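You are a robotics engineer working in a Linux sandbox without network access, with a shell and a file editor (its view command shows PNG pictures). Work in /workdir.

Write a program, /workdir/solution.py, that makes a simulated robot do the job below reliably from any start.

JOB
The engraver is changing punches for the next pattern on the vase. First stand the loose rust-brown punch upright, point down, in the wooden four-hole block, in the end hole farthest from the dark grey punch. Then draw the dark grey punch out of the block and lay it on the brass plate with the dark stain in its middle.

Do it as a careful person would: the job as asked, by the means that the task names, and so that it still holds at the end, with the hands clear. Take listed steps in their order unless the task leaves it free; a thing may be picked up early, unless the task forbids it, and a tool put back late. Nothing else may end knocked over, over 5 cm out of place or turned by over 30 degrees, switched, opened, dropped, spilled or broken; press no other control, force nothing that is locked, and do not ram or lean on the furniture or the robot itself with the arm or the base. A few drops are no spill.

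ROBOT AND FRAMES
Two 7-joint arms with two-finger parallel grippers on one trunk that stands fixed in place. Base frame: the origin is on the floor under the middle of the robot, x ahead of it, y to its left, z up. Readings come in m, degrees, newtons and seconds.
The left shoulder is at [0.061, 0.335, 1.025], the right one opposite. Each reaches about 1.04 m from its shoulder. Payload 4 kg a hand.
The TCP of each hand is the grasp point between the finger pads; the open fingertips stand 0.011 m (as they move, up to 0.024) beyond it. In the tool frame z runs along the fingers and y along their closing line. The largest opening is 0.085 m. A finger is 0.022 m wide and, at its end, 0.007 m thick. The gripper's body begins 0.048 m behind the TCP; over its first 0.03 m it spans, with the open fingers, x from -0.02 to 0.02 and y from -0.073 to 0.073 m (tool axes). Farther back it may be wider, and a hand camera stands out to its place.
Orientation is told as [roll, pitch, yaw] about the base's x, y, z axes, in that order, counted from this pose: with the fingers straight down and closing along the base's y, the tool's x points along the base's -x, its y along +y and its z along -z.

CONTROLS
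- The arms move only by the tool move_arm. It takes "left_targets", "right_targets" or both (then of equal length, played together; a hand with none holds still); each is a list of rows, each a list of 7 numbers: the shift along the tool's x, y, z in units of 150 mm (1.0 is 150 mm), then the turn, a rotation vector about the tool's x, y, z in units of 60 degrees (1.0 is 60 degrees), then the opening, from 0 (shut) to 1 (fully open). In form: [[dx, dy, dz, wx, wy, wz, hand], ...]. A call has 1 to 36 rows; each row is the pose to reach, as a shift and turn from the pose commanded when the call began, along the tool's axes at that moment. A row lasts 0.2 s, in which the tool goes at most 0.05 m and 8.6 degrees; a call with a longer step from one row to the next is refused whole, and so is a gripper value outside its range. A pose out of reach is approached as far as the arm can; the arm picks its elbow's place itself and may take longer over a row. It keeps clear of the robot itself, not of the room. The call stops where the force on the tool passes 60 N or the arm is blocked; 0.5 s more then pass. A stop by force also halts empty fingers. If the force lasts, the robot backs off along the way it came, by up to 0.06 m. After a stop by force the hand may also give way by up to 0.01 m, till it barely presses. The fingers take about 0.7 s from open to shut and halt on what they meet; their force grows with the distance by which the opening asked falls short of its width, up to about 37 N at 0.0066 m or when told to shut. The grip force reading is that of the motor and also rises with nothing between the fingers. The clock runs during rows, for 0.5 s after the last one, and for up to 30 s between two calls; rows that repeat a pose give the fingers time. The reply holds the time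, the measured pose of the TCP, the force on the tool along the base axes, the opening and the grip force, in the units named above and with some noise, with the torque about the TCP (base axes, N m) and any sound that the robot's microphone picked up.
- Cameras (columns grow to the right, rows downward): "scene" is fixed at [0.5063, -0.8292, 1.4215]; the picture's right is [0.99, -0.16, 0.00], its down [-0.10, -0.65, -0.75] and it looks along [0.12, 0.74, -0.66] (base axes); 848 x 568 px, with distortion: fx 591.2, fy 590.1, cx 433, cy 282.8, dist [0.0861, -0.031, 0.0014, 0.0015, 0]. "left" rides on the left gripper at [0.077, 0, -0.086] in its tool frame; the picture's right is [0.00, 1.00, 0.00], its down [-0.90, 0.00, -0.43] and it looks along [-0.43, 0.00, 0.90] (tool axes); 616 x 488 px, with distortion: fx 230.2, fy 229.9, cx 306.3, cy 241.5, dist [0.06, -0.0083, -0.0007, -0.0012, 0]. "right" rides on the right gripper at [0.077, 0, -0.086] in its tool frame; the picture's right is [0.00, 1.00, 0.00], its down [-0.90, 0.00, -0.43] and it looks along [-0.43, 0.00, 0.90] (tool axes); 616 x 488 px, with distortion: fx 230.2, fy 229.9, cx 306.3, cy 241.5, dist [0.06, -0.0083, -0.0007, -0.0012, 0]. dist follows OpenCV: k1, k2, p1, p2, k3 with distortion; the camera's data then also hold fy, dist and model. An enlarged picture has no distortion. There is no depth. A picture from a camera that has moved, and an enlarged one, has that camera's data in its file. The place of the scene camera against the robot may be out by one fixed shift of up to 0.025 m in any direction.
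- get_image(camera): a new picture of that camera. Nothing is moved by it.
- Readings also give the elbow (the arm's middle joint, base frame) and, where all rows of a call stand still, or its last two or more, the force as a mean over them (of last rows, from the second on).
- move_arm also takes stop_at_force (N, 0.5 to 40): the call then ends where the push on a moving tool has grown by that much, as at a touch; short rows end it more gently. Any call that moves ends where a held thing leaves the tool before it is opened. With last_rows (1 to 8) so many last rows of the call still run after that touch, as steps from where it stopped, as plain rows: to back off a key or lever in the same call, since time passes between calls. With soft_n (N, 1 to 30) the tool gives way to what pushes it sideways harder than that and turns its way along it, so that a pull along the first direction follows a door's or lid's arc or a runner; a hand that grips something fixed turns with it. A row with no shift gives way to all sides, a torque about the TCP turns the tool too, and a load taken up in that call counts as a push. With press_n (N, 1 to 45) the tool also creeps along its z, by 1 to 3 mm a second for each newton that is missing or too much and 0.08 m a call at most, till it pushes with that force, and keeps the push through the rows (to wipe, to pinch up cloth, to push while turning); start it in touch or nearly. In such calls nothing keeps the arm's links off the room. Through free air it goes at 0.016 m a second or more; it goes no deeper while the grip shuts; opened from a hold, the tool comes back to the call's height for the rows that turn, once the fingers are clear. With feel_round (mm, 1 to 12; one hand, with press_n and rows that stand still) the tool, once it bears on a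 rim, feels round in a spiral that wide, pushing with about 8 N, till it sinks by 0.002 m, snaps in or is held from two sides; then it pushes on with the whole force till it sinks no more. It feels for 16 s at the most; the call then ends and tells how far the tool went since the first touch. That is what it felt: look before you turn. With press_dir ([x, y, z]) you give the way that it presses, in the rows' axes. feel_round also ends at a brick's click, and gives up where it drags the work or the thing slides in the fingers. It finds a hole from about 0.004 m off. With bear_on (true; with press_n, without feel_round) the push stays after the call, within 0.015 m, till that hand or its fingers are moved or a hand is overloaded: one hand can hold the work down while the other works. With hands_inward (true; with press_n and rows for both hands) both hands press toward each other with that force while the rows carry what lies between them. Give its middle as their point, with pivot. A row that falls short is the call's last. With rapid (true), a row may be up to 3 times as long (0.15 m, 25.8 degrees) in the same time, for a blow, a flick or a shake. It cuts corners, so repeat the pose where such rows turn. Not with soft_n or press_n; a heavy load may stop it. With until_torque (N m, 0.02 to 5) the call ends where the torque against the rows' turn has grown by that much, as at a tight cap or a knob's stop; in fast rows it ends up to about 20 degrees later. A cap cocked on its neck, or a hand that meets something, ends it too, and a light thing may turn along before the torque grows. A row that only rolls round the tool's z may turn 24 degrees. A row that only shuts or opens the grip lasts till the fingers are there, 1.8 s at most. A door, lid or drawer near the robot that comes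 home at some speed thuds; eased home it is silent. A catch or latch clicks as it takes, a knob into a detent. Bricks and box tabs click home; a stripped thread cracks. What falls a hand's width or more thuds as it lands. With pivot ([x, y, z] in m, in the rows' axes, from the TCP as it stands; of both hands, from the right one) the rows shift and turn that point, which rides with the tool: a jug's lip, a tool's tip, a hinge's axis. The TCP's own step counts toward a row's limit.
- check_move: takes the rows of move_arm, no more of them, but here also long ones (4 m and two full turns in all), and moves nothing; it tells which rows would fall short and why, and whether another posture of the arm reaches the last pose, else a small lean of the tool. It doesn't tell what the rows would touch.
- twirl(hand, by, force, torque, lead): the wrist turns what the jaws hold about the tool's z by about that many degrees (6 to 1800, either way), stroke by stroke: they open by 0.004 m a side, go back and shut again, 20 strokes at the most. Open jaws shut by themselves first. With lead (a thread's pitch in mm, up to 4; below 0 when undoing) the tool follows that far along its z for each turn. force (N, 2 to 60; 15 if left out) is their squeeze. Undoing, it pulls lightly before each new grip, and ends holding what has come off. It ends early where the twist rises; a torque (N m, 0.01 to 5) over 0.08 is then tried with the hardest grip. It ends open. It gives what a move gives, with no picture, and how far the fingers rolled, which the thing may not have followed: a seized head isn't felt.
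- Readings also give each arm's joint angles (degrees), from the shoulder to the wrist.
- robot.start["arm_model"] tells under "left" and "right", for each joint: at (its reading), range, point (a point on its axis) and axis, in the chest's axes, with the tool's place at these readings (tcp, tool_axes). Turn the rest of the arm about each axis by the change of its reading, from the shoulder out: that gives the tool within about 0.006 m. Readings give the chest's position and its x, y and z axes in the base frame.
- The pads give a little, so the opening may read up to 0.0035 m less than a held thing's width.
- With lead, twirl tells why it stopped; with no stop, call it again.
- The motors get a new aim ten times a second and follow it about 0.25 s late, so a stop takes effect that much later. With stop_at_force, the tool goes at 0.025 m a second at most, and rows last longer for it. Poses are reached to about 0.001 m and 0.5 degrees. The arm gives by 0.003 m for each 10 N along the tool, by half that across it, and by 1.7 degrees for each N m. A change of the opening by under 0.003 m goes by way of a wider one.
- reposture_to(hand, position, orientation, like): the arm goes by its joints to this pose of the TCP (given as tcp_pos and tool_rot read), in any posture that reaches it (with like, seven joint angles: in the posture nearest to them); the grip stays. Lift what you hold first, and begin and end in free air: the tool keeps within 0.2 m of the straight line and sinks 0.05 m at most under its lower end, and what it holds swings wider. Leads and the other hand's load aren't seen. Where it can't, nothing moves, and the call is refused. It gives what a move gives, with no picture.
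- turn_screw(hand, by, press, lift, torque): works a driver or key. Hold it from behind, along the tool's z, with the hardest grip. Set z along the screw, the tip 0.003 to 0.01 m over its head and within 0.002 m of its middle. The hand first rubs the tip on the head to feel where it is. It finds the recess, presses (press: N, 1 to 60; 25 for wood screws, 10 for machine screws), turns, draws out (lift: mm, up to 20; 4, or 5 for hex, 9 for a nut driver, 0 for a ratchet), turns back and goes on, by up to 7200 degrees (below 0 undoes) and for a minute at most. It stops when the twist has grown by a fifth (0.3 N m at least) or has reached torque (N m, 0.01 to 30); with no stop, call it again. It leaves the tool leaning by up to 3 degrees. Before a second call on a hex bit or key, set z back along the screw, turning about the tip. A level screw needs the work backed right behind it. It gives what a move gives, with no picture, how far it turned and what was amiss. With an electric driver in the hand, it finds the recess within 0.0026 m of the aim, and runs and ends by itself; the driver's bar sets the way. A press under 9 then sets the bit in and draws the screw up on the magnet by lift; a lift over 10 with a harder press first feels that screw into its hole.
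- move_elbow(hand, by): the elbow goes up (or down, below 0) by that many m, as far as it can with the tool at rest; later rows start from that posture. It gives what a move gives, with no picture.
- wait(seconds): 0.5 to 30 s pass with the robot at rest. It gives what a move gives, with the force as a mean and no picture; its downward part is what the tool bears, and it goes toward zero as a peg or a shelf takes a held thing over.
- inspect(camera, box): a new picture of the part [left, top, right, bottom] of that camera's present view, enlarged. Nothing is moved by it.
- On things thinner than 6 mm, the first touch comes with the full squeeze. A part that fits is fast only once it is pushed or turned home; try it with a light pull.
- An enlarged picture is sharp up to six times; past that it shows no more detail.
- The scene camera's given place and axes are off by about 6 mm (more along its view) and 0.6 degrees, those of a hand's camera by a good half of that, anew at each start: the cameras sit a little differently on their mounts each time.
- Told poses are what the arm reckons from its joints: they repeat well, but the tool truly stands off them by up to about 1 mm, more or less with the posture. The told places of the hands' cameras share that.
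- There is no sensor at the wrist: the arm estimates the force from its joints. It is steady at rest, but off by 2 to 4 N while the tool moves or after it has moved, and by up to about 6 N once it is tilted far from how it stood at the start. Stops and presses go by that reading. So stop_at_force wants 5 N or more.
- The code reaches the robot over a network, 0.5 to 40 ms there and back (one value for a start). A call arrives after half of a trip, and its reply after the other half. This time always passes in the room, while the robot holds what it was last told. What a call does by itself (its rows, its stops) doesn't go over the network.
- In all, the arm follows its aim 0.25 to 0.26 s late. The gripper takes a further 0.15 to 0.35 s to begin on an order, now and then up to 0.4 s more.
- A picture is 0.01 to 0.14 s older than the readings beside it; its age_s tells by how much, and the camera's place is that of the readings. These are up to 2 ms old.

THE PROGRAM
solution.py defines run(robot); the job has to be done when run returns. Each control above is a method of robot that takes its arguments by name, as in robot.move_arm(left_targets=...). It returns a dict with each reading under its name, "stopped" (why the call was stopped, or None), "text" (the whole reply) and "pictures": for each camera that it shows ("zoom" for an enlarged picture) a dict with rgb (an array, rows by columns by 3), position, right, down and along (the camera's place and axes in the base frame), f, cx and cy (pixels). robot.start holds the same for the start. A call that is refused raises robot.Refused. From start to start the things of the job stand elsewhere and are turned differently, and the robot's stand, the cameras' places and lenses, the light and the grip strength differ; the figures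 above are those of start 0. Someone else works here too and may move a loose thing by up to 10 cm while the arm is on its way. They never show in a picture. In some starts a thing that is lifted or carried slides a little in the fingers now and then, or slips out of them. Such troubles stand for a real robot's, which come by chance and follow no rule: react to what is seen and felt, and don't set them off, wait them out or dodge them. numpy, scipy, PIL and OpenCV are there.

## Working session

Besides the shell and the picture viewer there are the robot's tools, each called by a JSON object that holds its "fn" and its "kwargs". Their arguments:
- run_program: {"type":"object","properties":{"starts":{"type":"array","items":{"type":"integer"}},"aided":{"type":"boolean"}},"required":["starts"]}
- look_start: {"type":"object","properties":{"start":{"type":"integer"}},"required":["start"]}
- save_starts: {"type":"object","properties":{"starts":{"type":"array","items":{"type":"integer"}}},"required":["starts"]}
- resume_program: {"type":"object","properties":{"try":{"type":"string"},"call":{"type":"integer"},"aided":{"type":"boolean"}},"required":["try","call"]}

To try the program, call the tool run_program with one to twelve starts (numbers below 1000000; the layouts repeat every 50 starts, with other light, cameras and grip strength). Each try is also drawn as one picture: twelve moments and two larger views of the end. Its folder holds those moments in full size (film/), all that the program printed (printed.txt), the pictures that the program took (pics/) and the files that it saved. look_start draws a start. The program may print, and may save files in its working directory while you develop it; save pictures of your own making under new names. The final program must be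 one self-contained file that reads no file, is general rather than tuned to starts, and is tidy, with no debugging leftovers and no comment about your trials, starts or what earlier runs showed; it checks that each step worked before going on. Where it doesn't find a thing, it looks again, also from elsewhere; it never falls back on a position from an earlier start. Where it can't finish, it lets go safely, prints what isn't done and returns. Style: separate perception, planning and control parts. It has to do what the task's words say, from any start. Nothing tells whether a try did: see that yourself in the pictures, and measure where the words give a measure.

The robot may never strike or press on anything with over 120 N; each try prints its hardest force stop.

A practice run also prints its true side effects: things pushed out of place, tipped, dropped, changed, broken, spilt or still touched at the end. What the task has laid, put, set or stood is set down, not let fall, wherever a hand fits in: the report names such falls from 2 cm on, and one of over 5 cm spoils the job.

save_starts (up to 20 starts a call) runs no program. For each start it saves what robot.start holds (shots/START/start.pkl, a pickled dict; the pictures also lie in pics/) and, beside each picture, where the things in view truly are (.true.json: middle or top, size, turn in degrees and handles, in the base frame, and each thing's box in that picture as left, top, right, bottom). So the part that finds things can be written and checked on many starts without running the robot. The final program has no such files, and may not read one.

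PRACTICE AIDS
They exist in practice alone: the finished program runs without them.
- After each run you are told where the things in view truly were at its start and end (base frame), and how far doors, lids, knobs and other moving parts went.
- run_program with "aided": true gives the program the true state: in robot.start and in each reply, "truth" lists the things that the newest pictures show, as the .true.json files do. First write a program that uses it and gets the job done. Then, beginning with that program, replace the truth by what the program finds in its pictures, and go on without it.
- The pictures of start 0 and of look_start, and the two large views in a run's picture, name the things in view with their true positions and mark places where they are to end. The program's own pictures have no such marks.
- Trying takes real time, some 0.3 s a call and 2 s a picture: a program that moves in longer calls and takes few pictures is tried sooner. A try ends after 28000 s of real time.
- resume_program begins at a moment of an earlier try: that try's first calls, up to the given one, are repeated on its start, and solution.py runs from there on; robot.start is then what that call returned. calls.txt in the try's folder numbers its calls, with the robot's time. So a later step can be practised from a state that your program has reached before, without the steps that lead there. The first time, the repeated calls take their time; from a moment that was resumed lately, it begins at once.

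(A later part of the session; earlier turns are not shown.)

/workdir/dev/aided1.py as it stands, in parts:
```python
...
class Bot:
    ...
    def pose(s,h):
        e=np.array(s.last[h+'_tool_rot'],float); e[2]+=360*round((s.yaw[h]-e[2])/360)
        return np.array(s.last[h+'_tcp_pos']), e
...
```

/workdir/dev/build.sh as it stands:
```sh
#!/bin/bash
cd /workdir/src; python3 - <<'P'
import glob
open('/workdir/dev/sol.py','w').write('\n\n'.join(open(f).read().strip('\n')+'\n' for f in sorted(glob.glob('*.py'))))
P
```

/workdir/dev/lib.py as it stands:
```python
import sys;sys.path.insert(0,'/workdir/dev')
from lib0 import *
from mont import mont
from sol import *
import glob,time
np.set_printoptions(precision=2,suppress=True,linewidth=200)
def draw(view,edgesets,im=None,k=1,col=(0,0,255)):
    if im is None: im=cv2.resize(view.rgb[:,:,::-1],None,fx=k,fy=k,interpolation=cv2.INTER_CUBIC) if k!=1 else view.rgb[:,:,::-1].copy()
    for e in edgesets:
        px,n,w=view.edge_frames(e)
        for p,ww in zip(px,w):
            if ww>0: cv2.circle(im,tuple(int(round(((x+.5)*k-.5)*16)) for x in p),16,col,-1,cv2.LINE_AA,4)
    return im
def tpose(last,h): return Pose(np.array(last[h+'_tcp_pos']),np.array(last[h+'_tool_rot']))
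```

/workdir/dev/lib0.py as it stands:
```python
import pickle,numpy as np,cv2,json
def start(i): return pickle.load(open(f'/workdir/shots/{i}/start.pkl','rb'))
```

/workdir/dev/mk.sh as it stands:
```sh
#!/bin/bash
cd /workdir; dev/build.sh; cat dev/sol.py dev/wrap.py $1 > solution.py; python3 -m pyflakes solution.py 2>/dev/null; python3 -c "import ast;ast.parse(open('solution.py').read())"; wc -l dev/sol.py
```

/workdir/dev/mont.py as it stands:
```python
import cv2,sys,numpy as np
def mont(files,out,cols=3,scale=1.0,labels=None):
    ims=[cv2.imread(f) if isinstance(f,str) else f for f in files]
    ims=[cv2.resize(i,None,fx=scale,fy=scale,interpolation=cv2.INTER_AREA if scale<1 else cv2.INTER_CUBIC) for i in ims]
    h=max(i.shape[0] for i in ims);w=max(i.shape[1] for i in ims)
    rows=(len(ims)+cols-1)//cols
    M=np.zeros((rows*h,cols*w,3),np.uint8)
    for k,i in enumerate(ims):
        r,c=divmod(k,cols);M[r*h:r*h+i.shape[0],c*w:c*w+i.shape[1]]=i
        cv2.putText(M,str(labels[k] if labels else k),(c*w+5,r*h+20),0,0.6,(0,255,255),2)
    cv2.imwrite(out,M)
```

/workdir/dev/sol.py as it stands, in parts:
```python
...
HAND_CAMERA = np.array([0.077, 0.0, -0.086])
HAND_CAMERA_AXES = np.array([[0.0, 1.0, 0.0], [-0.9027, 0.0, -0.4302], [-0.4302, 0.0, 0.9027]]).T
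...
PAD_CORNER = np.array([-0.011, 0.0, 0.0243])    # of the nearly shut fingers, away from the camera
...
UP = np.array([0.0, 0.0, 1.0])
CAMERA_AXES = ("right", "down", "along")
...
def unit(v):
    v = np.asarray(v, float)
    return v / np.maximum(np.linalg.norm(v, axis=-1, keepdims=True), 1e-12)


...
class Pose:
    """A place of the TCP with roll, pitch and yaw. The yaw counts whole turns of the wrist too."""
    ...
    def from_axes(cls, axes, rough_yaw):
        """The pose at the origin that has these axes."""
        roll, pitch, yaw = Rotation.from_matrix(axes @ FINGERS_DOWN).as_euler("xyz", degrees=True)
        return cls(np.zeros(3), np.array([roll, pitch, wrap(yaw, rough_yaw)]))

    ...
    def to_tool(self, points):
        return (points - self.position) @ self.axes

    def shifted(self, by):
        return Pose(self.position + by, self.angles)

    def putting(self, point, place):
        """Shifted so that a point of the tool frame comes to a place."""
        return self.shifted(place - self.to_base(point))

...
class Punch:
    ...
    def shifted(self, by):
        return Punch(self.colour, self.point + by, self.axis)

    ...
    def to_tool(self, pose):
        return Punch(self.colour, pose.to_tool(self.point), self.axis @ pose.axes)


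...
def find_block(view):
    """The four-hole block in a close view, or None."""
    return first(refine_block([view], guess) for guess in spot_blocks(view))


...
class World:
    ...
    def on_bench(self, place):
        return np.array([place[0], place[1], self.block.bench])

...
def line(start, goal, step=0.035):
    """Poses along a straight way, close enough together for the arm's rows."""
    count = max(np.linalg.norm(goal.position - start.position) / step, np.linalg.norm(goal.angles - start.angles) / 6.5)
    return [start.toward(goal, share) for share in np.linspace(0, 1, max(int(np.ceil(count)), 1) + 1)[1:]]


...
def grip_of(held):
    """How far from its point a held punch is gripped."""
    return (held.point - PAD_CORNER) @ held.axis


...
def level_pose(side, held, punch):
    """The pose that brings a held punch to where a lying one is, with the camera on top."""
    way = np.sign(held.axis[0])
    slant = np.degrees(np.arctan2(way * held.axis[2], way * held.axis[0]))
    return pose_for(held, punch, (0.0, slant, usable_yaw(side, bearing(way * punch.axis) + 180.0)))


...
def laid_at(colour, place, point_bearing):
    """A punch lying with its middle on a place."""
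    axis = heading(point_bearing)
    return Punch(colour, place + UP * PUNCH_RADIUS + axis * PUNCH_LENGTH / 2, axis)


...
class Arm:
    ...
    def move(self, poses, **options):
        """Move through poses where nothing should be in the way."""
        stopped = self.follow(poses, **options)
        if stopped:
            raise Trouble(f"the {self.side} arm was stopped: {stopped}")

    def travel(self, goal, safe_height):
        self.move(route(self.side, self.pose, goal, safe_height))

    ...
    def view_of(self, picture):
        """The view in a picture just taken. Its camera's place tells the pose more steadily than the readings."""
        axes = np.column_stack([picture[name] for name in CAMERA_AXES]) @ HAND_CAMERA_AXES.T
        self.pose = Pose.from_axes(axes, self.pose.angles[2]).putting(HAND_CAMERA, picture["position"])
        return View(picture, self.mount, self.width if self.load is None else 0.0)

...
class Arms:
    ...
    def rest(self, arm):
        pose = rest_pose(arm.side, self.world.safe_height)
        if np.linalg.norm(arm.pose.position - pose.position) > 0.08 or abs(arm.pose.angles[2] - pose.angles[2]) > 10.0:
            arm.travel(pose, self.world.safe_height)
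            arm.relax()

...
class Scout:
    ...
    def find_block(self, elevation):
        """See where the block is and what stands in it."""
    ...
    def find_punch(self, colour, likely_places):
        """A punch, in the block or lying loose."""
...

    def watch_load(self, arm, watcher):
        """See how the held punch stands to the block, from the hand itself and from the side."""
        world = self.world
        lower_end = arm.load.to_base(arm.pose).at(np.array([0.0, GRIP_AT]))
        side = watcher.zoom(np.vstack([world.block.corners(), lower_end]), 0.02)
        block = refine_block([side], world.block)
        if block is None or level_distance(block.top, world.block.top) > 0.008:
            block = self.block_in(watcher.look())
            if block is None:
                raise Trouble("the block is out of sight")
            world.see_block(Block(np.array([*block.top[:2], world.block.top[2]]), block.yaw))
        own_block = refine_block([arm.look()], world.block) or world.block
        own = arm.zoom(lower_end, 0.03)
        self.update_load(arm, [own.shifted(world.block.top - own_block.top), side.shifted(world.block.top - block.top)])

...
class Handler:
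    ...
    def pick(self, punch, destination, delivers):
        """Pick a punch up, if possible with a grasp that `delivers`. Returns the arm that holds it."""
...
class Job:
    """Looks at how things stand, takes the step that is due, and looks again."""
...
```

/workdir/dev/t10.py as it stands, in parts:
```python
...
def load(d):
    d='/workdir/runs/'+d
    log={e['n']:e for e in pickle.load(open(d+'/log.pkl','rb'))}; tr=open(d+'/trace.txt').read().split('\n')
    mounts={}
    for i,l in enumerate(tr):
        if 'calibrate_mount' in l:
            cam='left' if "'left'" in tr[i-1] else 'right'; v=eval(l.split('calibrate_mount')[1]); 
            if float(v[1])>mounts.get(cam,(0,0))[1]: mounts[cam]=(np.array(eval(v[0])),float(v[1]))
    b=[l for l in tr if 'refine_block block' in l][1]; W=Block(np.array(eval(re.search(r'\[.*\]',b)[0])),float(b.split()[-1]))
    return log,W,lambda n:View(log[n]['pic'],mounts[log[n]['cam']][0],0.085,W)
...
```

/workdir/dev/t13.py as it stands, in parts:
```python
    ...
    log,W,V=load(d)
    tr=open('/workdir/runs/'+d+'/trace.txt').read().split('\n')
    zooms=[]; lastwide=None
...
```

```bash
cd /workdir && cat > dev/sc_creep.py <<'E'
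def _scenario(robot):
    global holding
    job = Job(robot); sc, h, w = job.scout, job.handler, job.world
    for arm in job.arms: job.arms.rest(arm)
    sc.find_block(50.0)
    old = sc.find_punch('grey', [])
    h0 = holding
    holding = lambda colour, slant, depth, *a: h0(colour, slant, 0.018, *a)
    sc.check_load = lambda arm: None
    arm = h.pick(old, old.middle + [0, 0.3, 0], lambda s, held: True)
    def where(tag):
        rep = robot.get_image(camera=arm.side)
        arm.view_of(rep['pictures'][arm.side]); t = robot.truth['dot punch']
        m = 1000 * arm.pose.to_tool(np.array(t['centre']))
        print(tag, round(robot.t), np.round(m[[0, 2]], 1).tolist(), t['tilt'], rep.get(arm.side + '_grasp_force'), end=' | ')
    where('lifted')
    try:
        home = level_pose(arm.side, arm.load, laid_at('grey', w.on_bench(old.middle) + [-0.03, 0.2, 0.11], -90))
        arm.travel(home, w.safe_height); where('level')
        for k in range(5):
            a = home.shifted(UP * 0.12)
            arm.move(3 * (line(home, a, 0.028) + line(a, home, 0.028))); where('ud')
        for k in range(5):
            a = Pose(home.position, home.angles + [0, 0, 50])
            arm.move(2 * (line(home, a) + line(a, home))); where('yaw')
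    except Trouble as e: print(e, robot.t)
E
dev/mk.sh dev/sc_creep.py
```

```text
1538 dev/sol.py
```

{"fn": "run_program", "kwargs": {"starts": [702,1664,600,1251,1560], "aided": true}}

```text
start 702: the program ran to its end; ended at 104 s after 41 calls; force stops 0; side effects: dot punch is still touched; picture: runs/020_start702/film.png
truly, at the start (base frame, m): engraving punch middle [0.671, 0.257, 0.724], turned -91.0 degrees; punch block hole top [0.7, -0.06, 0.732], turned -90.0 degrees; dot punch middle [0.704, 0.06, 0.789], turned -90.0 degrees; tarnished brass plate middle [0.678, -0.33, 0.73], turned 54.0 degrees; punch block middle [0.7, 0.0, 0.746], turned -90.0 degrees; wooden beater middle [0.72, 0.42, 0.736], turned 0.0 degrees
truly, at the end (base frame, m): engraving punch middle [0.671, 0.257, 0.724], turned -91.0 degrees; punch block hole top [0.7, -0.06, 0.732], turned -90.0 degrees; dot punch middle [0.673, 0.265, 0.826], turned 0.0 degrees; tarnished brass plate middle [0.678, -0.33, 0.73], turned 54.0 degrees; wooden beater middle [0.72, 0.42, 0.736], turned 0.0 degrees; empty sachet middle [0.862, 0.203, 0.721], its own corners [[0.862, 0.241, 0.722], [0.855, 0.16, 0.721], [0.899, 0.211, 0.72], [0.899, 0.211, 0.72]], 100% lying open; torn sachet corner middle [0.938, 0.25, 0.721], its own corners [[0.923, 0.258, 0.721], [0.932, 0.239, 0.72], [0.951, 0.239, 0.721], [0.947, 0.263, 0.721]], 100% lying open; punch block middle [0.7, 0.0, 0.746], turned -90.0 degrees
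lifted 30 [12.8, 19.1] 4 None | level 36 [11.8, 19.3] 90 None | ud 43 [11.3, 18.9] 90 None | ud 50 [12.0, 19.6] 91 None | ud 56 [8.2, 20.8] 91 None | ud 63 [6.7, 21.1] 92 None | ud 69 [6.8, 20.4] 91 None | yaw 76 [6.4, 20.8] 91 None | yaw 83 [6.3, 21.1] 92 None | yaw 90 [6.4, 21.3] 91 None | yaw 97 [5.7, 21.1] 91 None | yaw 104 [6.3, 21.3] 91 None | calls 41 time 104.2

start 1664: the program ran to its end; ended at 121 s after 44 calls; force stops 0; side effects: dot punch is still touched; picture: runs/020_start1664/film.png
truly, at the start (base frame, m): engraving punch middle [0.671, 0.207, 0.724], turned -91.0 degrees; punch block hole top [0.7, -0.11, 0.732], turned -90.0 degrees; dot punch middle [0.704, 0.01, 0.789], turned -90.0 degrees; tarnished brass plate middle [0.725, -0.415, 0.73], turned 179.0 degrees; punch block middle [0.7, -0.05, 0.746], turned -90.0 degrees; spanner middle [0.92, -0.3, 0.725], turned -85.0 degrees
truly, at the end (base frame, m): engraving punch middle [0.671, 0.207, 0.724], turned -91.0 degrees; punch block hole top [0.7, -0.11, 0.732], turned -90.0 degrees; dot punch middle [0.673, 0.22, 0.819], turned 0.0 degrees; tarnished brass plate middle [0.725, -0.415, 0.73], turned 179.0 degrees; wooden beater middle [0.72, 0.37, 0.736], turned 0.0 degrees; empty sachet middle [0.862, 0.153, 0.721], its own corners [[0.862, 0.191, 0.722], [0.855, 0.11, 0.721], [0.899, 0.161, 0.72], [0.899, 0.161, 0.72]], 100% lying open; torn sachet corner middle [0.938, 0.2, 0.721], its own corners [[0.923, 0.208, 0.721], [0.932, 0.189, 0.72], [0.95, 0.189, 0.721], [0.947, 0.214, 0.721]], 100% lying open; punch block middle [0.7, -0.05, 0.746], turned -90.0 degrees
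lifted 47 [11.1, 18.6] 4 None | level 53 [11.7, 20.0] 90 None | ud 59 [11.6, 20.2] 90 None | ud 66 [11.2, 20.5] 90 None | ud 72 [10.5, 20.3] 90 None | ud 79 [9.3, 21.1] 91 None | ud 86 [7.2, 21.2] 91 None | yaw 93 [6.8, 22.2] 92 None | yaw 100 [5.4, 22.0] 92 None | yaw 107 [1.7, 24.0] 94 None | yaw 114 [0.9, 24.2] 94 None | yaw 121 [-1.0, 25.4] 95 None | calls 44 time 121.0

start 600: the program ran to its end; ended at 122 s after 45 calls; force stops 0; side effects: dot punch is still touched; picture: runs/020_start600/film.png
truly, at the start (base frame, m): engraving punch middle [0.671, 0.207, 0.724], turned -91.0 degrees; punch block hole top [0.7, -0.11, 0.732], turned -90.0 degrees; dot punch middle [0.704, 0.01, 0.789], turned -90.0 degrees; tarnished brass plate middle [0.643, -0.369, 0.73], turned -128.0 degrees; punch block middle [0.7, -0.05, 0.746], turned -90.0 degrees
truly, at the end (base frame, m): engraving punch middle [0.671, 0.207, 0.724], turned -91.0 degrees; punch block hole top [0.7, -0.11, 0.732], turned -90.0 degrees; dot punch middle [0.674, 0.21, 0.829], turned 0.0 degrees; tarnished brass plate middle [0.643, -0.369, 0.73], turned -128.0 degrees; wooden beater middle [0.72, 0.37, 0.736], turned 0.0 degrees; empty sachet middle [0.862, 0.153, 0.721], its own corners [[0.862, 0.191, 0.722], [0.855, 0.11, 0.721], [0.899, 0.161, 0.72], [0.899, 0.161, 0.72]], 100% lying open; torn sachet corner middle [0.938, 0.2, 0.721], its own corners [[0.923, 0.208, 0.721], [0.932, 0.189, 0.72], [0.951, 0.189, 0.721], [0.947, 0.213, 0.721]], 100% lying open; punch block middle [0.7, -0.05, 0.746], turned -90.0 degrees
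lifted 48 [11.6, 19.2] 4 None | level 54 [12.0, 20.0] 90 None | ud 60 [11.8, 20.0] 90 None | ud 67 [11.8, 20.1] 90 None | ud 73 [12.3, 19.7] 90 None | ud 80 [12.2, 20.0] 90 None | ud 86 [12.0, 19.8] 90 None | yaw 94 [11.8, 19.8] 90 None | yaw 100 [11.8, 20.2] 90 None | yaw 108 [12.5, 19.8] 90 None | yaw 115 [11.3, 20.3] 90 None | yaw 122 [11.9, 20.6] 90 None | calls 45 time 121.7

start 1251: the program ran to its end; ended at 104 s after 41 calls; force stops 0; side effects: dot punch is still touched; picture: runs/020_start1251/film.png
truly, at the start (base frame, m): engraving punch middle [0.671, 0.257, 0.724], turned -91.0 degrees; punch block hole top [0.7, -0.06, 0.732], turned -90.0 degrees; dot punch middle [0.704, 0.06, 0.789], turned -90.0 degrees; tarnished brass plate middle [0.724, -0.265, 0.73], turned 88.0 degrees; punch block middle [0.7, 0.0, 0.746], turned -90.0 degrees; wooden beater middle [0.72, 0.42, 0.736], turned 0.0 degrees; empty sachet middle [0.862, 0.203, 0.721], its own corners [[0.862, 0.241, 0.722], [0.855, 0.16, 0.721], [0.899, 0.211, 0.72], [0.899, 0.211, 0.72]], 100% lying open
truly, at the end (base frame, m): engraving punch middle [0.671, 0.257, 0.724], turned -91.0 degrees; punch block hole top [0.7, -0.06, 0.732], turned -90.0 degrees; dot punch middle [0.673, 0.269, 0.828], turned 0.0 degrees; tarnished brass plate middle [0.724, -0.265, 0.73], turned 88.0 degrees; wooden beater middle [0.72, 0.42, 0.736], turned 0.0 degrees; empty sachet middle [0.862, 0.203, 0.721], its own corners [[0.862, 0.241, 0.722], [0.855, 0.16, 0.721], [0.899, 0.211, 0.72], [0.899, 0.211, 0.72]], 100% lying open; torn sachet corner middle [0.938, 0.25, 0.721], its own corners [[0.923, 0.258, 0.721], [0.932, 0.239, 0.72], [0.951, 0.239, 0.721],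 [0.947, 0.263, 0.721]], 100% lying open; punch block middle [0.7, 0.0, 0.746], turned -90.0 degrees
lifted 30 [12.6, 18.1] 4 None | level 36 [13.0, 19.0] 90 None | ud 42 [13.1, 19.2] 90 None | ud 49 [12.0, 19.4] 90 None | ud 56 [10.6, 18.4] 92 None | ud 62 [10.4, 18.5] 92 None | ud 69 [10.4, 18.6] 92 None | yaw 76 [8.7, 17.7] 95 None | yaw 83 [7.9, 17.6] 95 None | yaw 90 [6.9, 17.6] 95 None | yaw 96 [5.4, 18.5] 96 None | yaw 104 [4.7, 18.2] 96 None | calls 41 time 103.5

start 1560: the program ran to its end; ended at 36 s after 21 calls; force stops 0; side effects: dot punch is still touched; picture: runs/020_start1560/film.png
truly, at the start (base frame, m): engraving punch middle [0.771, 0.257, 0.724], turned -91.0 degrees; punch block hole top [0.8, -0.06, 0.732], turned -90.0 degrees; dot punch middle [0.804, 0.06, 0.789], turned -90.0 degrees; tarnished brass plate middle [0.779, -0.33, 0.73], turned 153.0 degrees; punch block middle [0.8, 0.0, 0.746], turned -90.0 degrees
truly, at the end (base frame, m): engraving punch middle [0.771, 0.257, 0.724], turned -91.0 degrees; punch block hole top [0.8, -0.06, 0.732], turned -90.0 degrees; dot punch middle [0.772, 0.262, 0.903], turned 0.0 degrees; tarnished brass plate middle [0.779, -0.33, 0.73], turned 153.0 degrees; wooden beater middle [0.82, 0.42, 0.736], turned 0.0 degrees; empty sachet middle [0.962, 0.203, 0.721], its own corners [[0.962, 0.241, 0.722], [0.955, 0.16, 0.721], [0.999, 0.211, 0.72], [0.999, 0.211, 0.72]], 100% lying open; punch block middle [0.8, 0.0, 0.746], turned -90.0 degrees; torn sachet corner middle [1.038, 0.25, 0.721], its own corners [[1.023, 0.258, 0.721], [1.032, 0.239, 0.72], [1.051, 0.239, 0.721], [1.047, 0.263, 0.721]], 100% lying open
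lifted 29 [11.6, 19.4] 4 None | level 35 [12.9, 18.9] 91 None | the left arm fell short of a pose 36.3
calls 21 time 36.3
```

```bash
cd /workdir/dev && cat > t14.py <<'E'
from lib import *
import pickle,re,sys,glob,os
for d in sorted(sum([glob.glob(f'/workdir/runs/{r}_*') for r in sys.argv[1:]],[])):
    log={e['n']:e for e in pickle.load(open(d+'/log.pkl','rb'))}; out=[]; n=None
    for l in open(d+'/trace.txt'):
        m=re.match(r'(\d+) inspect zoom<(check_load<\w+|watch_load)',l)
        if m: n=int(m[1]); kind={'check_load<pick':'|P','watch_load':'w'}.get(m[2],'c')
        m=re.search(r"find_held_punch (\w+) mid (\[.*?\]) pt (\[.*?\]) ax (\[.*?\])",l)
        if m:
            pic=log[n]['pic']; axes=np.column_stack([pic[k] for k in CAMERA_AXES])@HAND_CAMERA_AXES.T
            pose=Pose.from_axes(axes,0).putting(HAND_CAMERA,pic['position']); p=Punch(m[1],np.array(eval(m[3])),unit(eval(m[4]))).to_tool(pose)
            ahead=np.array([-p.axis[2],0,p.axis[0]]); depth=(PAD_CORNER-p.point)@ahead
            out.append(f"{kind}{m[1][0] if kind=='|P' else ''} {1000*grip_of(p):.0f}"+(f"/{1000*depth:.0f}/{np.degrees(np.arctan2(p.axis[2],p.axis[0])):.0f}" if kind=='w' else ''))
    print(d[-11:],' '.join(out))
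E
python3 t14.py 010 011 013 015 016
```

```text
10_start101 |Pb 76 w 77/5/31 w 77/5/32 |Pg 75 c 75
10_start152 |Pb 76 w 77/6/30 w 76/6/30 |Pg 76 c 76
10_start203 |Pb 76 w 76/4/30 w 76/4/31 w 76/5/30 |Pg 76 c 76
10_start254 |Pb 76 w 76/3/29 w 77/3/30 |Pg 76 c 76
10_start305 |Pb 76 w 76/4/31 w 76/4/31 |Pg 76 c 76
10_start356 |Pb 76 w 75/3/31 w 75/3/30 w 75/2/30 |Pb 76 w 77/6/29 w 77/6/29 |Pg 77 c 76
10_start407 |Pb 76 w 75/6/30 w 76/6/30 w 76/6/30 w 76/6/30 |Pg 76 c 76
10_start458 |Pb 75 w 75/6/30 w 75/6/30 |Pg 76 c 76
010_start50 |Pb 75 w 76/5/31 w 76/5/30 |Pg 76 c 76
10_start509 |Pb 76 w 75/5/30 w 75/6/31 |Pg 77 c 77
10_start560 |Pb 76 w 74/3/33 w 74/3/33 |Pg 76 c 74
10_start611 |Pb 76 w 75/3/31 w 75/3/31 |Pg 77 c 77
1_start1000 |Pb 76 w 76/3/31 w 76/3/31 w 84/5/33 w 76/3/31 w 84/3/30 w 76/3/31 w 77/3/31 |Pg 76 c 76
_start10013 |Pb 76 w 76/4/31 w 76/4/31 |Pg 76 c 73
_start11016 |Pb 75 w 76/5/30 w 76/5/30 |Pg 76 c 76
_start12019 |Pb 76 w 73/-1/32 w 74/-1/32 w 74/-1/32 |Pg 77 c 75
1_start2001 |Pb 76 w 75/5/32 w 76/4/31 |Pg 76 c 76
1_start3002 |Pb 75 w 76/4/31 w 76/3/31 |Pg 77 c 77
1_start4003 |Pb 75 w 75/7/31 w 75/7/31 |Pg 76 c 75
1_start5004 |Pb 76 w 74/6/31 w 75/6/31 w 74/6/31 |Pg 76 c 76
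1_start6005 |Pb 76 w 73/4/32 w 82/6/34 w 74/4/32 w 75/4/32 w 82/5/34 w 74/3/32 w 74/3/32 |Pg 76 c 76
1_start7006 |Pb 76 w 76/6/31 w 77/6/31 w 76/6/31 |Pg 76 c 75
1_start8009 |Pb 77 w 76/5/30 w 77/5/30 w 77/5/30 |Pg 76 c 76
1_start9010 |Pb 76 w 76/6/31 w 76/7/31 w 76/6/31 |Pg 76 c 76
3_start1008 |Pb 76 w 76/7/32 w 76/6/31 w 76/6/30 |Pg 76 c 76
3_start1059 |Pb 77 w 78/6/32 w 77/5/30 w 77/5/31 |Pg 75 c 75
3_start1110 |Pb 77 w 77/5/31 w 77/5/31 |Pg 76 c 76
3_start1161 |Pb 76 w 77/7/33 w 77/7/31 w 77/6/31 |Pg 76 c 75
13_start600 |Pb 76 w 74/5/31 w 75/5/31 w 75/5/31 |Pg 74 c 74
13_start651 |Pb 77 w 76/6/31 w 76/6/31 |Pg 76 c 76
13_start702 |Pb 76 w 76/6/31 w 76/6/30 |Pg 74 c 74
13_start753 |Pb 77 w 77/6/33 w 77/5/30 w 77/6/31 w 77/5/31 |Pg 75 c 75
13_start804 |Pb 76 w 74/5/31 w 75/5/31 |Pg 75 c 75
13_start855 |Pb 76 w 74/7/32 w 74/5/30 w 74/5/31 w 74/6/31 w 74/5/31 |Pg 76 c 76
13_start906 |Pb 76 w 75/4/31 w 75/5/31 |Pg 76 c 76
13_start957 |Pb 76 w 75/4/34 w 75/3/33 |Pg 76 c 76
5_start1200 |Pb 76 |Pb 76 w 75/4/30 w 75/4/31 |Pg 75 c 75 c 75
5_start1251 |Pb 77 |Pb 76 w 75/4/34 w 75/3/32 w 75/3/32 |Pg 74 |Pg 78 c 76
5_start1303 |Pb 76 |Pb 76 w 75/6/33 w 75/3/29 w 75/4/31 w 75/4/31 |Pg 75 c 76 c 76
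5_start1355 |Pb 77 |Pb 75 w 74/3/33 w 73/3/32 w 74/3/31 |Pg 74 c 74 c 74
5_start1407 |Pb 78 |Pb 76 w 74/4/29 w 75/3/28 w 76/5/30 w 76/5/30 |Pg 75 c 75 c 75
5_start1458 |Pb 76 |Pb 76 w 75/5/30 w 76/6/31 |Pg 77 c 76 c 76
5_start1509 |Pb 76 |Pb 77 w 77/4/30 w 77/4/32 w 76/3/31 w 77/3/31 |Pg 75 c 75 c 75
5_start1560 |Pb 77 |Pb 77 w 77/5/30 w 77/5/31 w 77/4/31 w 77/4/30 w 77/5/31 |Pg 76 c 75
5_start1612 |Pb 78 |Pb 77 w 76/1/31 w 76/1/31 w 77/2/31 |Pg 75 c 75 c 74
5_start1664 |Pb 75
6_start1251 |Pb 75 w 75/5/33 w 75/3/31 w 75/4/32 |Pg 76 c 76
6_start1560 |Pb 76 w 76/5/31 w 76/5/31 w 76/5/31 w 76/5/31 |Pg 76 c 75
6_start1664 |Pb 76 w 76/5/31 w 76/6/31 w 76/6/31 |Pg 76 c 76
```

```bash
cd /workdir && for s in 014_start563 014_start716; do echo == $s; sed -n '/SLIP/,$p' runs/$s/trace.txt | grep -E "PRINT|confirm_lying_punch [bg]|set_opening|touch_down|find_standing" | cut -c1-175; done
```

```text
== 014_start563
PRINT SLIP b [0.72, 0.33, 0.91]
PRINT Trouble: the punch slipped out of the left hand.
     find_standing_punches {0: 'grey mid [0.7527, 0.1098, 0.7881] pt [0.7488, 0.1098, 0.7308] ax [-0.067, 0.0, -0.998] lean 3.9'}
     confirm_lying_punch brown mid [0.6972, 0.1853, 0.7238] pt [0.7249, 0.1349, 0.7238] ax [0.482, -0.876, 0.0] lean 90.0
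70 95.6 touch_down<close_in_on_lying<pick<bring left 15 [0.6902, 0.2049, 0.7465] [0.2, 30.0, 118.7] F [0.0, 1.3, 1.1] w 0.0236 q [-21, 64, -38, 82, 14, 28, 56] e [0.41, 0.47, 
71 97.1 set_opening<pick<bring left 3 [0.6902, 0.2051, 0.7467] [0.2, 30.0, 118.7] F [-0.1, 1.5, 1.1] w 0.0093 q [-21, 64, -38, 82, 14, 28, 56] e [0.41, 0.47, 1.21]  
86 125.6 touch_down<stand<bring left 36 [0.7327, -0.0147, 0.8109] [0.1, -58.1, 12.1] F [0.4, 1.4, 1.0] w 0.0093 q [40, 64, -8, 77, 96, 50, 50] e [0.35, 0.09, 1.21] stopped in 
87 127.1 set_opening<release<stand<bring left 3 [0.7314, -0.014, 0.811] [0.9, -57.5, 11.4] F [-0.3, 0.6, 0.2] w 0.0363 q [40, 63, -8, 76, 96, 50, 51] e [0.35, 0.1, 1.21]  
     find_standing_punches {0: 'grey mid [0.7527, 0.1096, 0.7875] pt [0.7485, 0.1095, 0.7302] ax [-0.072, -0.003, -0.997] lean 4.2', 3: 'brown mid [0.7543, -0.0147, 0.7866] pt
104 164.3 set_opening<pick<bring right 3 [0.7389, -0.0133, 0.8113] [4.9, -47.2, -15.9] F [-1.5, 1.3, -0.1] w 0.0099 q [28, 60, -19, 77, 91, 45, 61] e [0.38, -0.16, 1.24]  
129 186.7 touch_down<stand<bring right 36 [0.7335, -0.007, 0.81] [-1.1, -57.4, -11.1] F [-3.9, 2.3, 1.8] w 0.0099 q [35, 63, -14, 80, 102, 52, 49] e [0.37, -0.12, 1.22] stoppe
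130 188.4 set_opening<release<stand<bring right 3 [0.7335, -0.007, 0.8099] [-1.1, -57.4, -11.1] F [-3.9, 2.4, 1.8] w 0.0357 q [35, 63, -14, 80, 102, 52, 49] e [0.37, -0.12, 1.
     find_standing_punches {0: 'grey mid [0.7522, 0.1095, 0.788] pt [0.748, 0.1093, 0.7306] ax [-0.074, -0.003, -0.997] lean 4.3', 3: 'brown mid [0.7508, -0.0137, 0.7883] pt [
150 228.2 set_opening<pick<bring right 3 [0.7334, 0.1142, 0.8103] [-1.9, -55.7, -10.8] F [-2.0, 0.9, 1.0] w 0.0099 q [47, 71, -8, 53, 78, 55, 71] e [0.34, -0.04, 1.16]  
PRINT SLIP g [0.7, -0.14, 0.97]
PRINT Trouble: the punch slipped out of the right hand.
     find_standing_punches {3: 'brown mid [0.751, -0.014, 0.7882] pt [0.7482, -0.0112, 0.7309] ax [-0.049, 0.05, -0.998] lean 4.0'}
     confirm_lying_punch grey mid [0.6694, -0.2322, 0.7336] pt [0.6655, -0.2888, 0.7242] ax [-0.069, -0.984, -0.164] lean 80.6
183 279.4 touch_down<close_in_on_lying<pick<bring right 15 [0.6725, -0.2188, 0.7546] [0.2, 39.3, -94.0] F [-1.4, 1.5, 2.6] w 0.0239 q [-28, 73, -46, 69, 5, 49, 92] e [0.41, -0
184 280.9 set_opening<pick<bring right 3 [0.6714, -0.2179, 0.7546] [0.1, 39.3, -94.1] F [-0.5, 2.6, 1.1] w 0.0096 q [-28, 73, -46, 69, 5, 49, 92] e [0.41, -0.52, 1.15]  
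190 292.2 touch_down<lay<lay_on_plate<bring right 26 [0.7242, -0.2385, 0.7501] [0.0, 29.8, -105.4] F [-0.8, 1.2, 3.1] w 0.0096 q [-21, 70, -38, 63, 8, 48, 77] e [0.42, -0.48, 
191 293.8 set_opening<release<lay<lay_on_plate<bring right 3 [0.7242, -0.2385, 0.7501] [0.0, 29.8, -105.4] F [-1.3, 1.3, 1.7] w 0.0236 q [-21, 70, -38, 63, 8, 48, 77] e [0.42,
     find_standing_punches {3: 'brown mid [0.751, -0.014, 0.7881] pt [0.7476, -0.0111, 0.7308] ax [-0.058, 0.052, -0.997] lean 4.5'}
     confirm_lying_punch grey mid [0.719, -0.2553, 0.7275] pt [0.7034, -0.3106, 0.7275] ax [-0.272, -0.962, 0.0] lean 90.0
PRINT Both punches are in place.
== 014_start716
PRINT SLIP b [0.71, 0.19, 0.97]
PRINT Trouble: the punch slipped out of the left hand.
     find_standing_punches {0: 'grey mid [0.754, 0.0607, 0.7888] pt [0.7503, 0.0607, 0.7314] ax [-0.065, -0.001, -0.998] lean 3.7'}
     confirm_lying_punch brown mid [0.6763, 0.1026, 0.7251] pt [0.6567, 0.0485, 0.7251] ax [-0.341, -0.94, 0.0] lean 90.0
55 78.5 touch_down<close_in_on_lying<pick<bring left 15 [0.6848, 0.1222, 0.7464] [-0.3, 30.2, 69.7] F [-1.1, 0.0, 0.2] w 0.024 q [-6, 77, -37, 44, 7, 71, 101] e [0.47, 0.38, 1
56 80.3 set_opening<pick<bring left 3 [0.6849, 0.1224, 0.7468] [-0.3, 30.2, 69.7] F [0.6, -1.4, 0.3] w 0.0091 q [-6, 77, -37, 44, 7, 71, 101] e [0.46, 0.38, 1.13]  
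71 107.2 touch_down<stand<bring left 36 [0.732, -0.0647, 0.8112] [1.2, -57.8, 11.0] F [-1.7, 1.9, 2.0] w 0.0091 q [49, 66, 4, 67, 80, 45, 59] e [0.32, 0.04, 1.19] stopped in r
72 108.7 set_opening<release<stand<bring left 3 [0.732, -0.0647, 0.8112] [1.2, -57.8, 11.0] F [-2.6, 1.7, 1.1] w 0.0365 q [49, 66, 4, 67, 80, 45, 59] e [0.32, 0.04, 1.19]  
     find_standing_punches {0: 'grey mid [0.7561, 0.0612, 0.7875] pt [0.7532, 0.0613, 0.7301] ax [-0.049, 0.001, -0.999] lean 2.8', 3: 'brown mid [0.7543, -0.0594, 0.788] pt [
94 153.3 set_opening<pick<bring right 3 [0.7353, 0.0648, 0.8084] [-0.8, -57.0, -11.1] F [-1.4, 4.0, -3.7] w 0.0096 q [42, 67, -11, 66, 90, 53, 60] e [0.35, -0.08, 1.19]  
PRINT SLIP g [0.71, -0.3, 0.89]
PRINT Trouble: the punch slipped out of the right hand.
     find_standing_punches {3: 'brown mid [0.7527, -0.059, 0.7886] pt [0.7505, -0.0596, 0.7312] ax [-0.038, -0.011, -0.999] lean 2.3'}
     confirm_lying_punch grey mid [0.7147, -0.2789, 0.7284] pt [0.7304, -0.2236, 0.7284] ax [0.275, 0.962, 0.0] lean 90.0
127 208.8 touch_down<close_in_on_lying<pick<bring right 15 [0.7088, -0.2987, 0.7499] [0.0, 30.1, -105.7] F [-1.5, -1.2, -1.8] w 0.024 q [-26, 68, -35, 65, 3, 49, 85] e [0.41, 
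128 210.6 set_opening<pick<bring right 3 [0.7088, -0.2988, 0.7504] [0.0, 30.2, -105.7] F [-1.4, 0.1, -1.5] w 0.0099 q [-26, 68, -35, 65, 3, 49, 85] e [0.41, -0.51, 1.18]  
136 221.8 touch_down<lay<lay_on_plate<bring right 26 [0.7089, -0.299, 0.7502] [0.1, 29.5, -104.8] F [-1.8, 0.7, -1.6] w 0.0099 q [-26, 68, -35, 65, 4, 49, 85] e [0.41, -0.51, 
137 223.3 set_opening<release<lay<lay_on_plate<bring right 3 [0.7087, -0.2991, 0.75] [0.1, 29.5, -104.7] F [-1.5, 1.4, -2.8] w 0.0237 q [-26, 68, -35, 65, 4, 49, 85] e [0.41, 
     find_standing_punches {3: 'brown mid [0.7522, -0.059, 0.7888] pt [0.7499, -0.0596, 0.7313] ax [-0.04, -0.011, -0.999] lean 2.4'}
     confirm_lying_punch grey mid [0.7125, -0.2787, 0.7286] pt [0.7272, -0.2231, 0.7286] ax [0.256, 0.967, 0.0] lean 90.0
PRINT Both punches are in place.
```

```bash
cd /workdir && cat > dev/sc_creep.py <<'E'
def _scenario(robot):
    job = Job(robot); sc, h, w = job.scout, job.handler, job.world
    for arm in job.arms: job.arms.rest(arm)
    sc.find_block(50.0)
    old = sc.find_punch('brown', [])
    arm = h.pick(old, old.middle, lambda s, held: True)
    def where(tag):
        rep = robot.get_image(camera=arm.side)
        arm.view_of(rep['pictures'][arm.side]); t = robot.truth['engraving punch']
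        m = 1000 * arm.pose.to_tool(np.array(t['centre']))
        print(tag, round(robot.t), np.round(m[[0, 2]], 1).tolist(), t['tilt'], end=' | ')
    where('lifted')
    try:
        home = Pose(w.on_bench(old.middle) + [0.03, -0.03, 0.16], np.array([0, -60, 12.]))
        arm.travel(home, w.safe_height); where('upright')
        for k in range(9):
            a = home.shifted(UP * 0.12)
            arm.move(3 * (line(home, a, 0.028) + line(a, home, 0.028))); where('')
    except Trouble as e: print(e, robot.t)
E
dev/mk.sh dev/sc_creep.py
```

```text
1538 dev/sol.py
```

{"fn": "run_program", "kwargs": {"starts": [702,1664,1251], "aided": true}}

```text
start 702: the program ran to its end; ended at 106 s after 49 calls; force stops 0; side effects: punch is still touched; picture: runs/021_start702/film.png
truly, at the start (base frame, m): engraving punch middle [0.671, 0.257, 0.724], turned -91.0 degrees; punch block hole top [0.7, -0.06, 0.732], turned -90.0 degrees; dot punch middle [0.704, 0.06, 0.789], turned -90.0 degrees; tarnished brass plate middle [0.678, -0.33, 0.73], turned 54.0 degrees; punch block middle [0.7, 0.0, 0.746], turned -90.0 degrees; wooden beater middle [0.72, 0.42, 0.736], turned 0.0 degrees
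truly, at the end (base frame, m): engraving punch middle [0.72, 0.231, 0.859], turned -168.0 degrees; punch block hole top [0.7, -0.06, 0.732], turned -90.0 degrees; dot punch middle [0.704, 0.06, 0.789], turned -90.0 degrees; tarnished brass plate middle [0.678, -0.33, 0.73], turned 54.0 degrees; empty sachet middle [0.862, 0.203, 0.721], its own corners [[0.862, 0.241, 0.722], [0.855, 0.16, 0.721], [0.899, 0.211, 0.72], [0.899, 0.211, 0.72]], 100% lying open; wooden beater middle [0.72, 0.42, 0.736], turned 0.0 degrees; punch block middle [0.7, 0.0, 0.746], turned -90.0 degrees; torn sachet corner middle [0.938, 0.25, 0.721], its own corners [[0.923, 0.258, 0.721], [0.932, 0.239, 0.72], [0.951, 0.239, 0.721], [0.947, 0.263, 0.721]], 100% lying open
lifted 40 [7.3, 30.0] 89 | upright 47 [5.2, 31.1] 2 |  54 [7.0, 30.0] 1 |  60 [8.5, 30.5] 1 |  67 [8.6, 29.9] 1 |  74 [7.7, 28.8] 1 |  80 [7.0, 28.0] 1 |  87 [7.1, 27.6] 1 |  93 [7.6, 27.6] 1 |  100 [7.6, 28.0] 1 |  106 [8.4, 27.5] 1 | calls 49 time 106.4

start 1664: the program ran to its end; ended at 120 s after 50 calls; force stops 0; side effects: punch is still touched; picture: runs/021_start1664/film.png
truly, at the start (base frame, m): engraving punch middle [0.671, 0.207, 0.724], turned -91.0 degrees; punch block hole top [0.7, -0.11, 0.732], turned -90.0 degrees; dot punch middle [0.704, 0.01, 0.789], turned -90.0 degrees; tarnished brass plate middle [0.725, -0.415, 0.73], turned 179.0 degrees; punch block middle [0.7, -0.05, 0.746], turned -90.0 degrees; spanner middle [0.92, -0.3, 0.725], turned -85.0 degrees
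truly, at the end (base frame, m): engraving punch middle [0.724, 0.181, 0.847], turned -168.0 degrees; punch block hole top [0.7, -0.11, 0.732], turned -90.0 degrees; dot punch middle [0.704, 0.01, 0.789], turned -90.0 degrees; tarnished brass plate middle [0.725, -0.415, 0.73], turned 179.0 degrees; empty sachet middle [0.862, 0.153, 0.721], its own corners [[0.862, 0.191, 0.722], [0.855, 0.11, 0.721], [0.899, 0.161, 0.72], [0.899, 0.161, 0.72]], 100% lying open; wooden beater middle [0.72, 0.37, 0.736], turned 0.0 degrees; punch block middle [0.7, -0.05, 0.746], turned -90.0 degrees; torn sachet corner middle [0.938, 0.2, 0.721], its own corners [[0.923, 0.208, 0.721], [0.932, 0.189, 0.72], [0.95, 0.189, 0.721], [0.947, 0.214, 0.721]], 100% lying open
lifted 54 [6.8, 28.8] 89 | upright 60 [2.5, 30.2] 3 |  67 [6.3, 30.9] 1 |  74 [7.6, 31.7] 1 |  80 [7.3, 32.2] 1 |  87 [9.6, 33.1] 0 |  94 [11.5, 33.7] 1 |  100 [12.6, 34.2] 1 |  107 [12.8, 34.6] 1 |  113 [15.9, 35.6] 2 |  120 [17.1, 36.7] 3 | calls 50 time 120.0

start 1251: the program ran to its end; ended at 102 s after 48 calls; force stops 0; side effects: punch was dropped, not set down; picture: runs/021_start1251/film.png
truly, at the start (base frame, m): engraving punch middle [0.671, 0.257, 0.724], turned -91.0 degrees; punch block hole top [0.7, -0.06, 0.732], turned -90.0 degrees; dot punch middle [0.704, 0.06, 0.789], turned -90.0 degrees; tarnished brass plate middle [0.724, -0.265, 0.73], turned 88.0 degrees; punch block middle [0.7, 0.0, 0.746], turned -90.0 degrees; wooden beater middle [0.72, 0.42, 0.736], turned 0.0 degrees; empty sachet middle [0.862, 0.203, 0.721], its own corners [[0.862, 0.241, 0.722], [0.855, 0.16, 0.721], [0.899, 0.211, 0.72], [0.899, 0.211, 0.72]], 100% lying open
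truly, at the end (base frame, m): engraving punch middle [0.882, 0.268, 0.725], turned 108.0 degrees; punch block hole top [0.7, -0.06, 0.732], turned -90.0 degrees; dot punch middle [0.704, 0.06, 0.789], turned -90.0 degrees; tarnished brass plate middle [0.724, -0.265, 0.73], turned 88.0 degrees; empty sachet middle [0.862, 0.203, 0.721], its own corners [[0.862, 0.241, 0.722], [0.855, 0.16, 0.721], [0.899, 0.211, 0.72], [0.899, 0.211, 0.72]], 100% lying open; wooden beater middle [0.72, 0.42, 0.736], turned 0.0 degrees; punch block middle [0.7, 0.0, 0.746], turned -90.0 degrees; torn sachet corner middle [0.938, 0.25, 0.721], its own corners [[0.923, 0.258, 0.721], [0.932, 0.239, 0.72], [0.951, 0.239, 0.721], [0.947, 0.263, 0.721]], 100% lying open
lifted 40 [7.2, 30.4] 89 | upright 46 [2.6, 29.5] 2 |  53 [2.6, 30.3] 2 |  59 [2.1, 30.2] 2 |  66 [2.4, 29.9] 1 |  72 [1.0, 28.4] 0 |  79 [-0.6, 27.7] 1 |  86 [-1.1, 27.0] 2 |  92 [-1.8, 27.9] 3 |  99 [-2.7, 27.2] 5 | the punch slipped out of the left hand 102.2
calls 48 time 102.2
```

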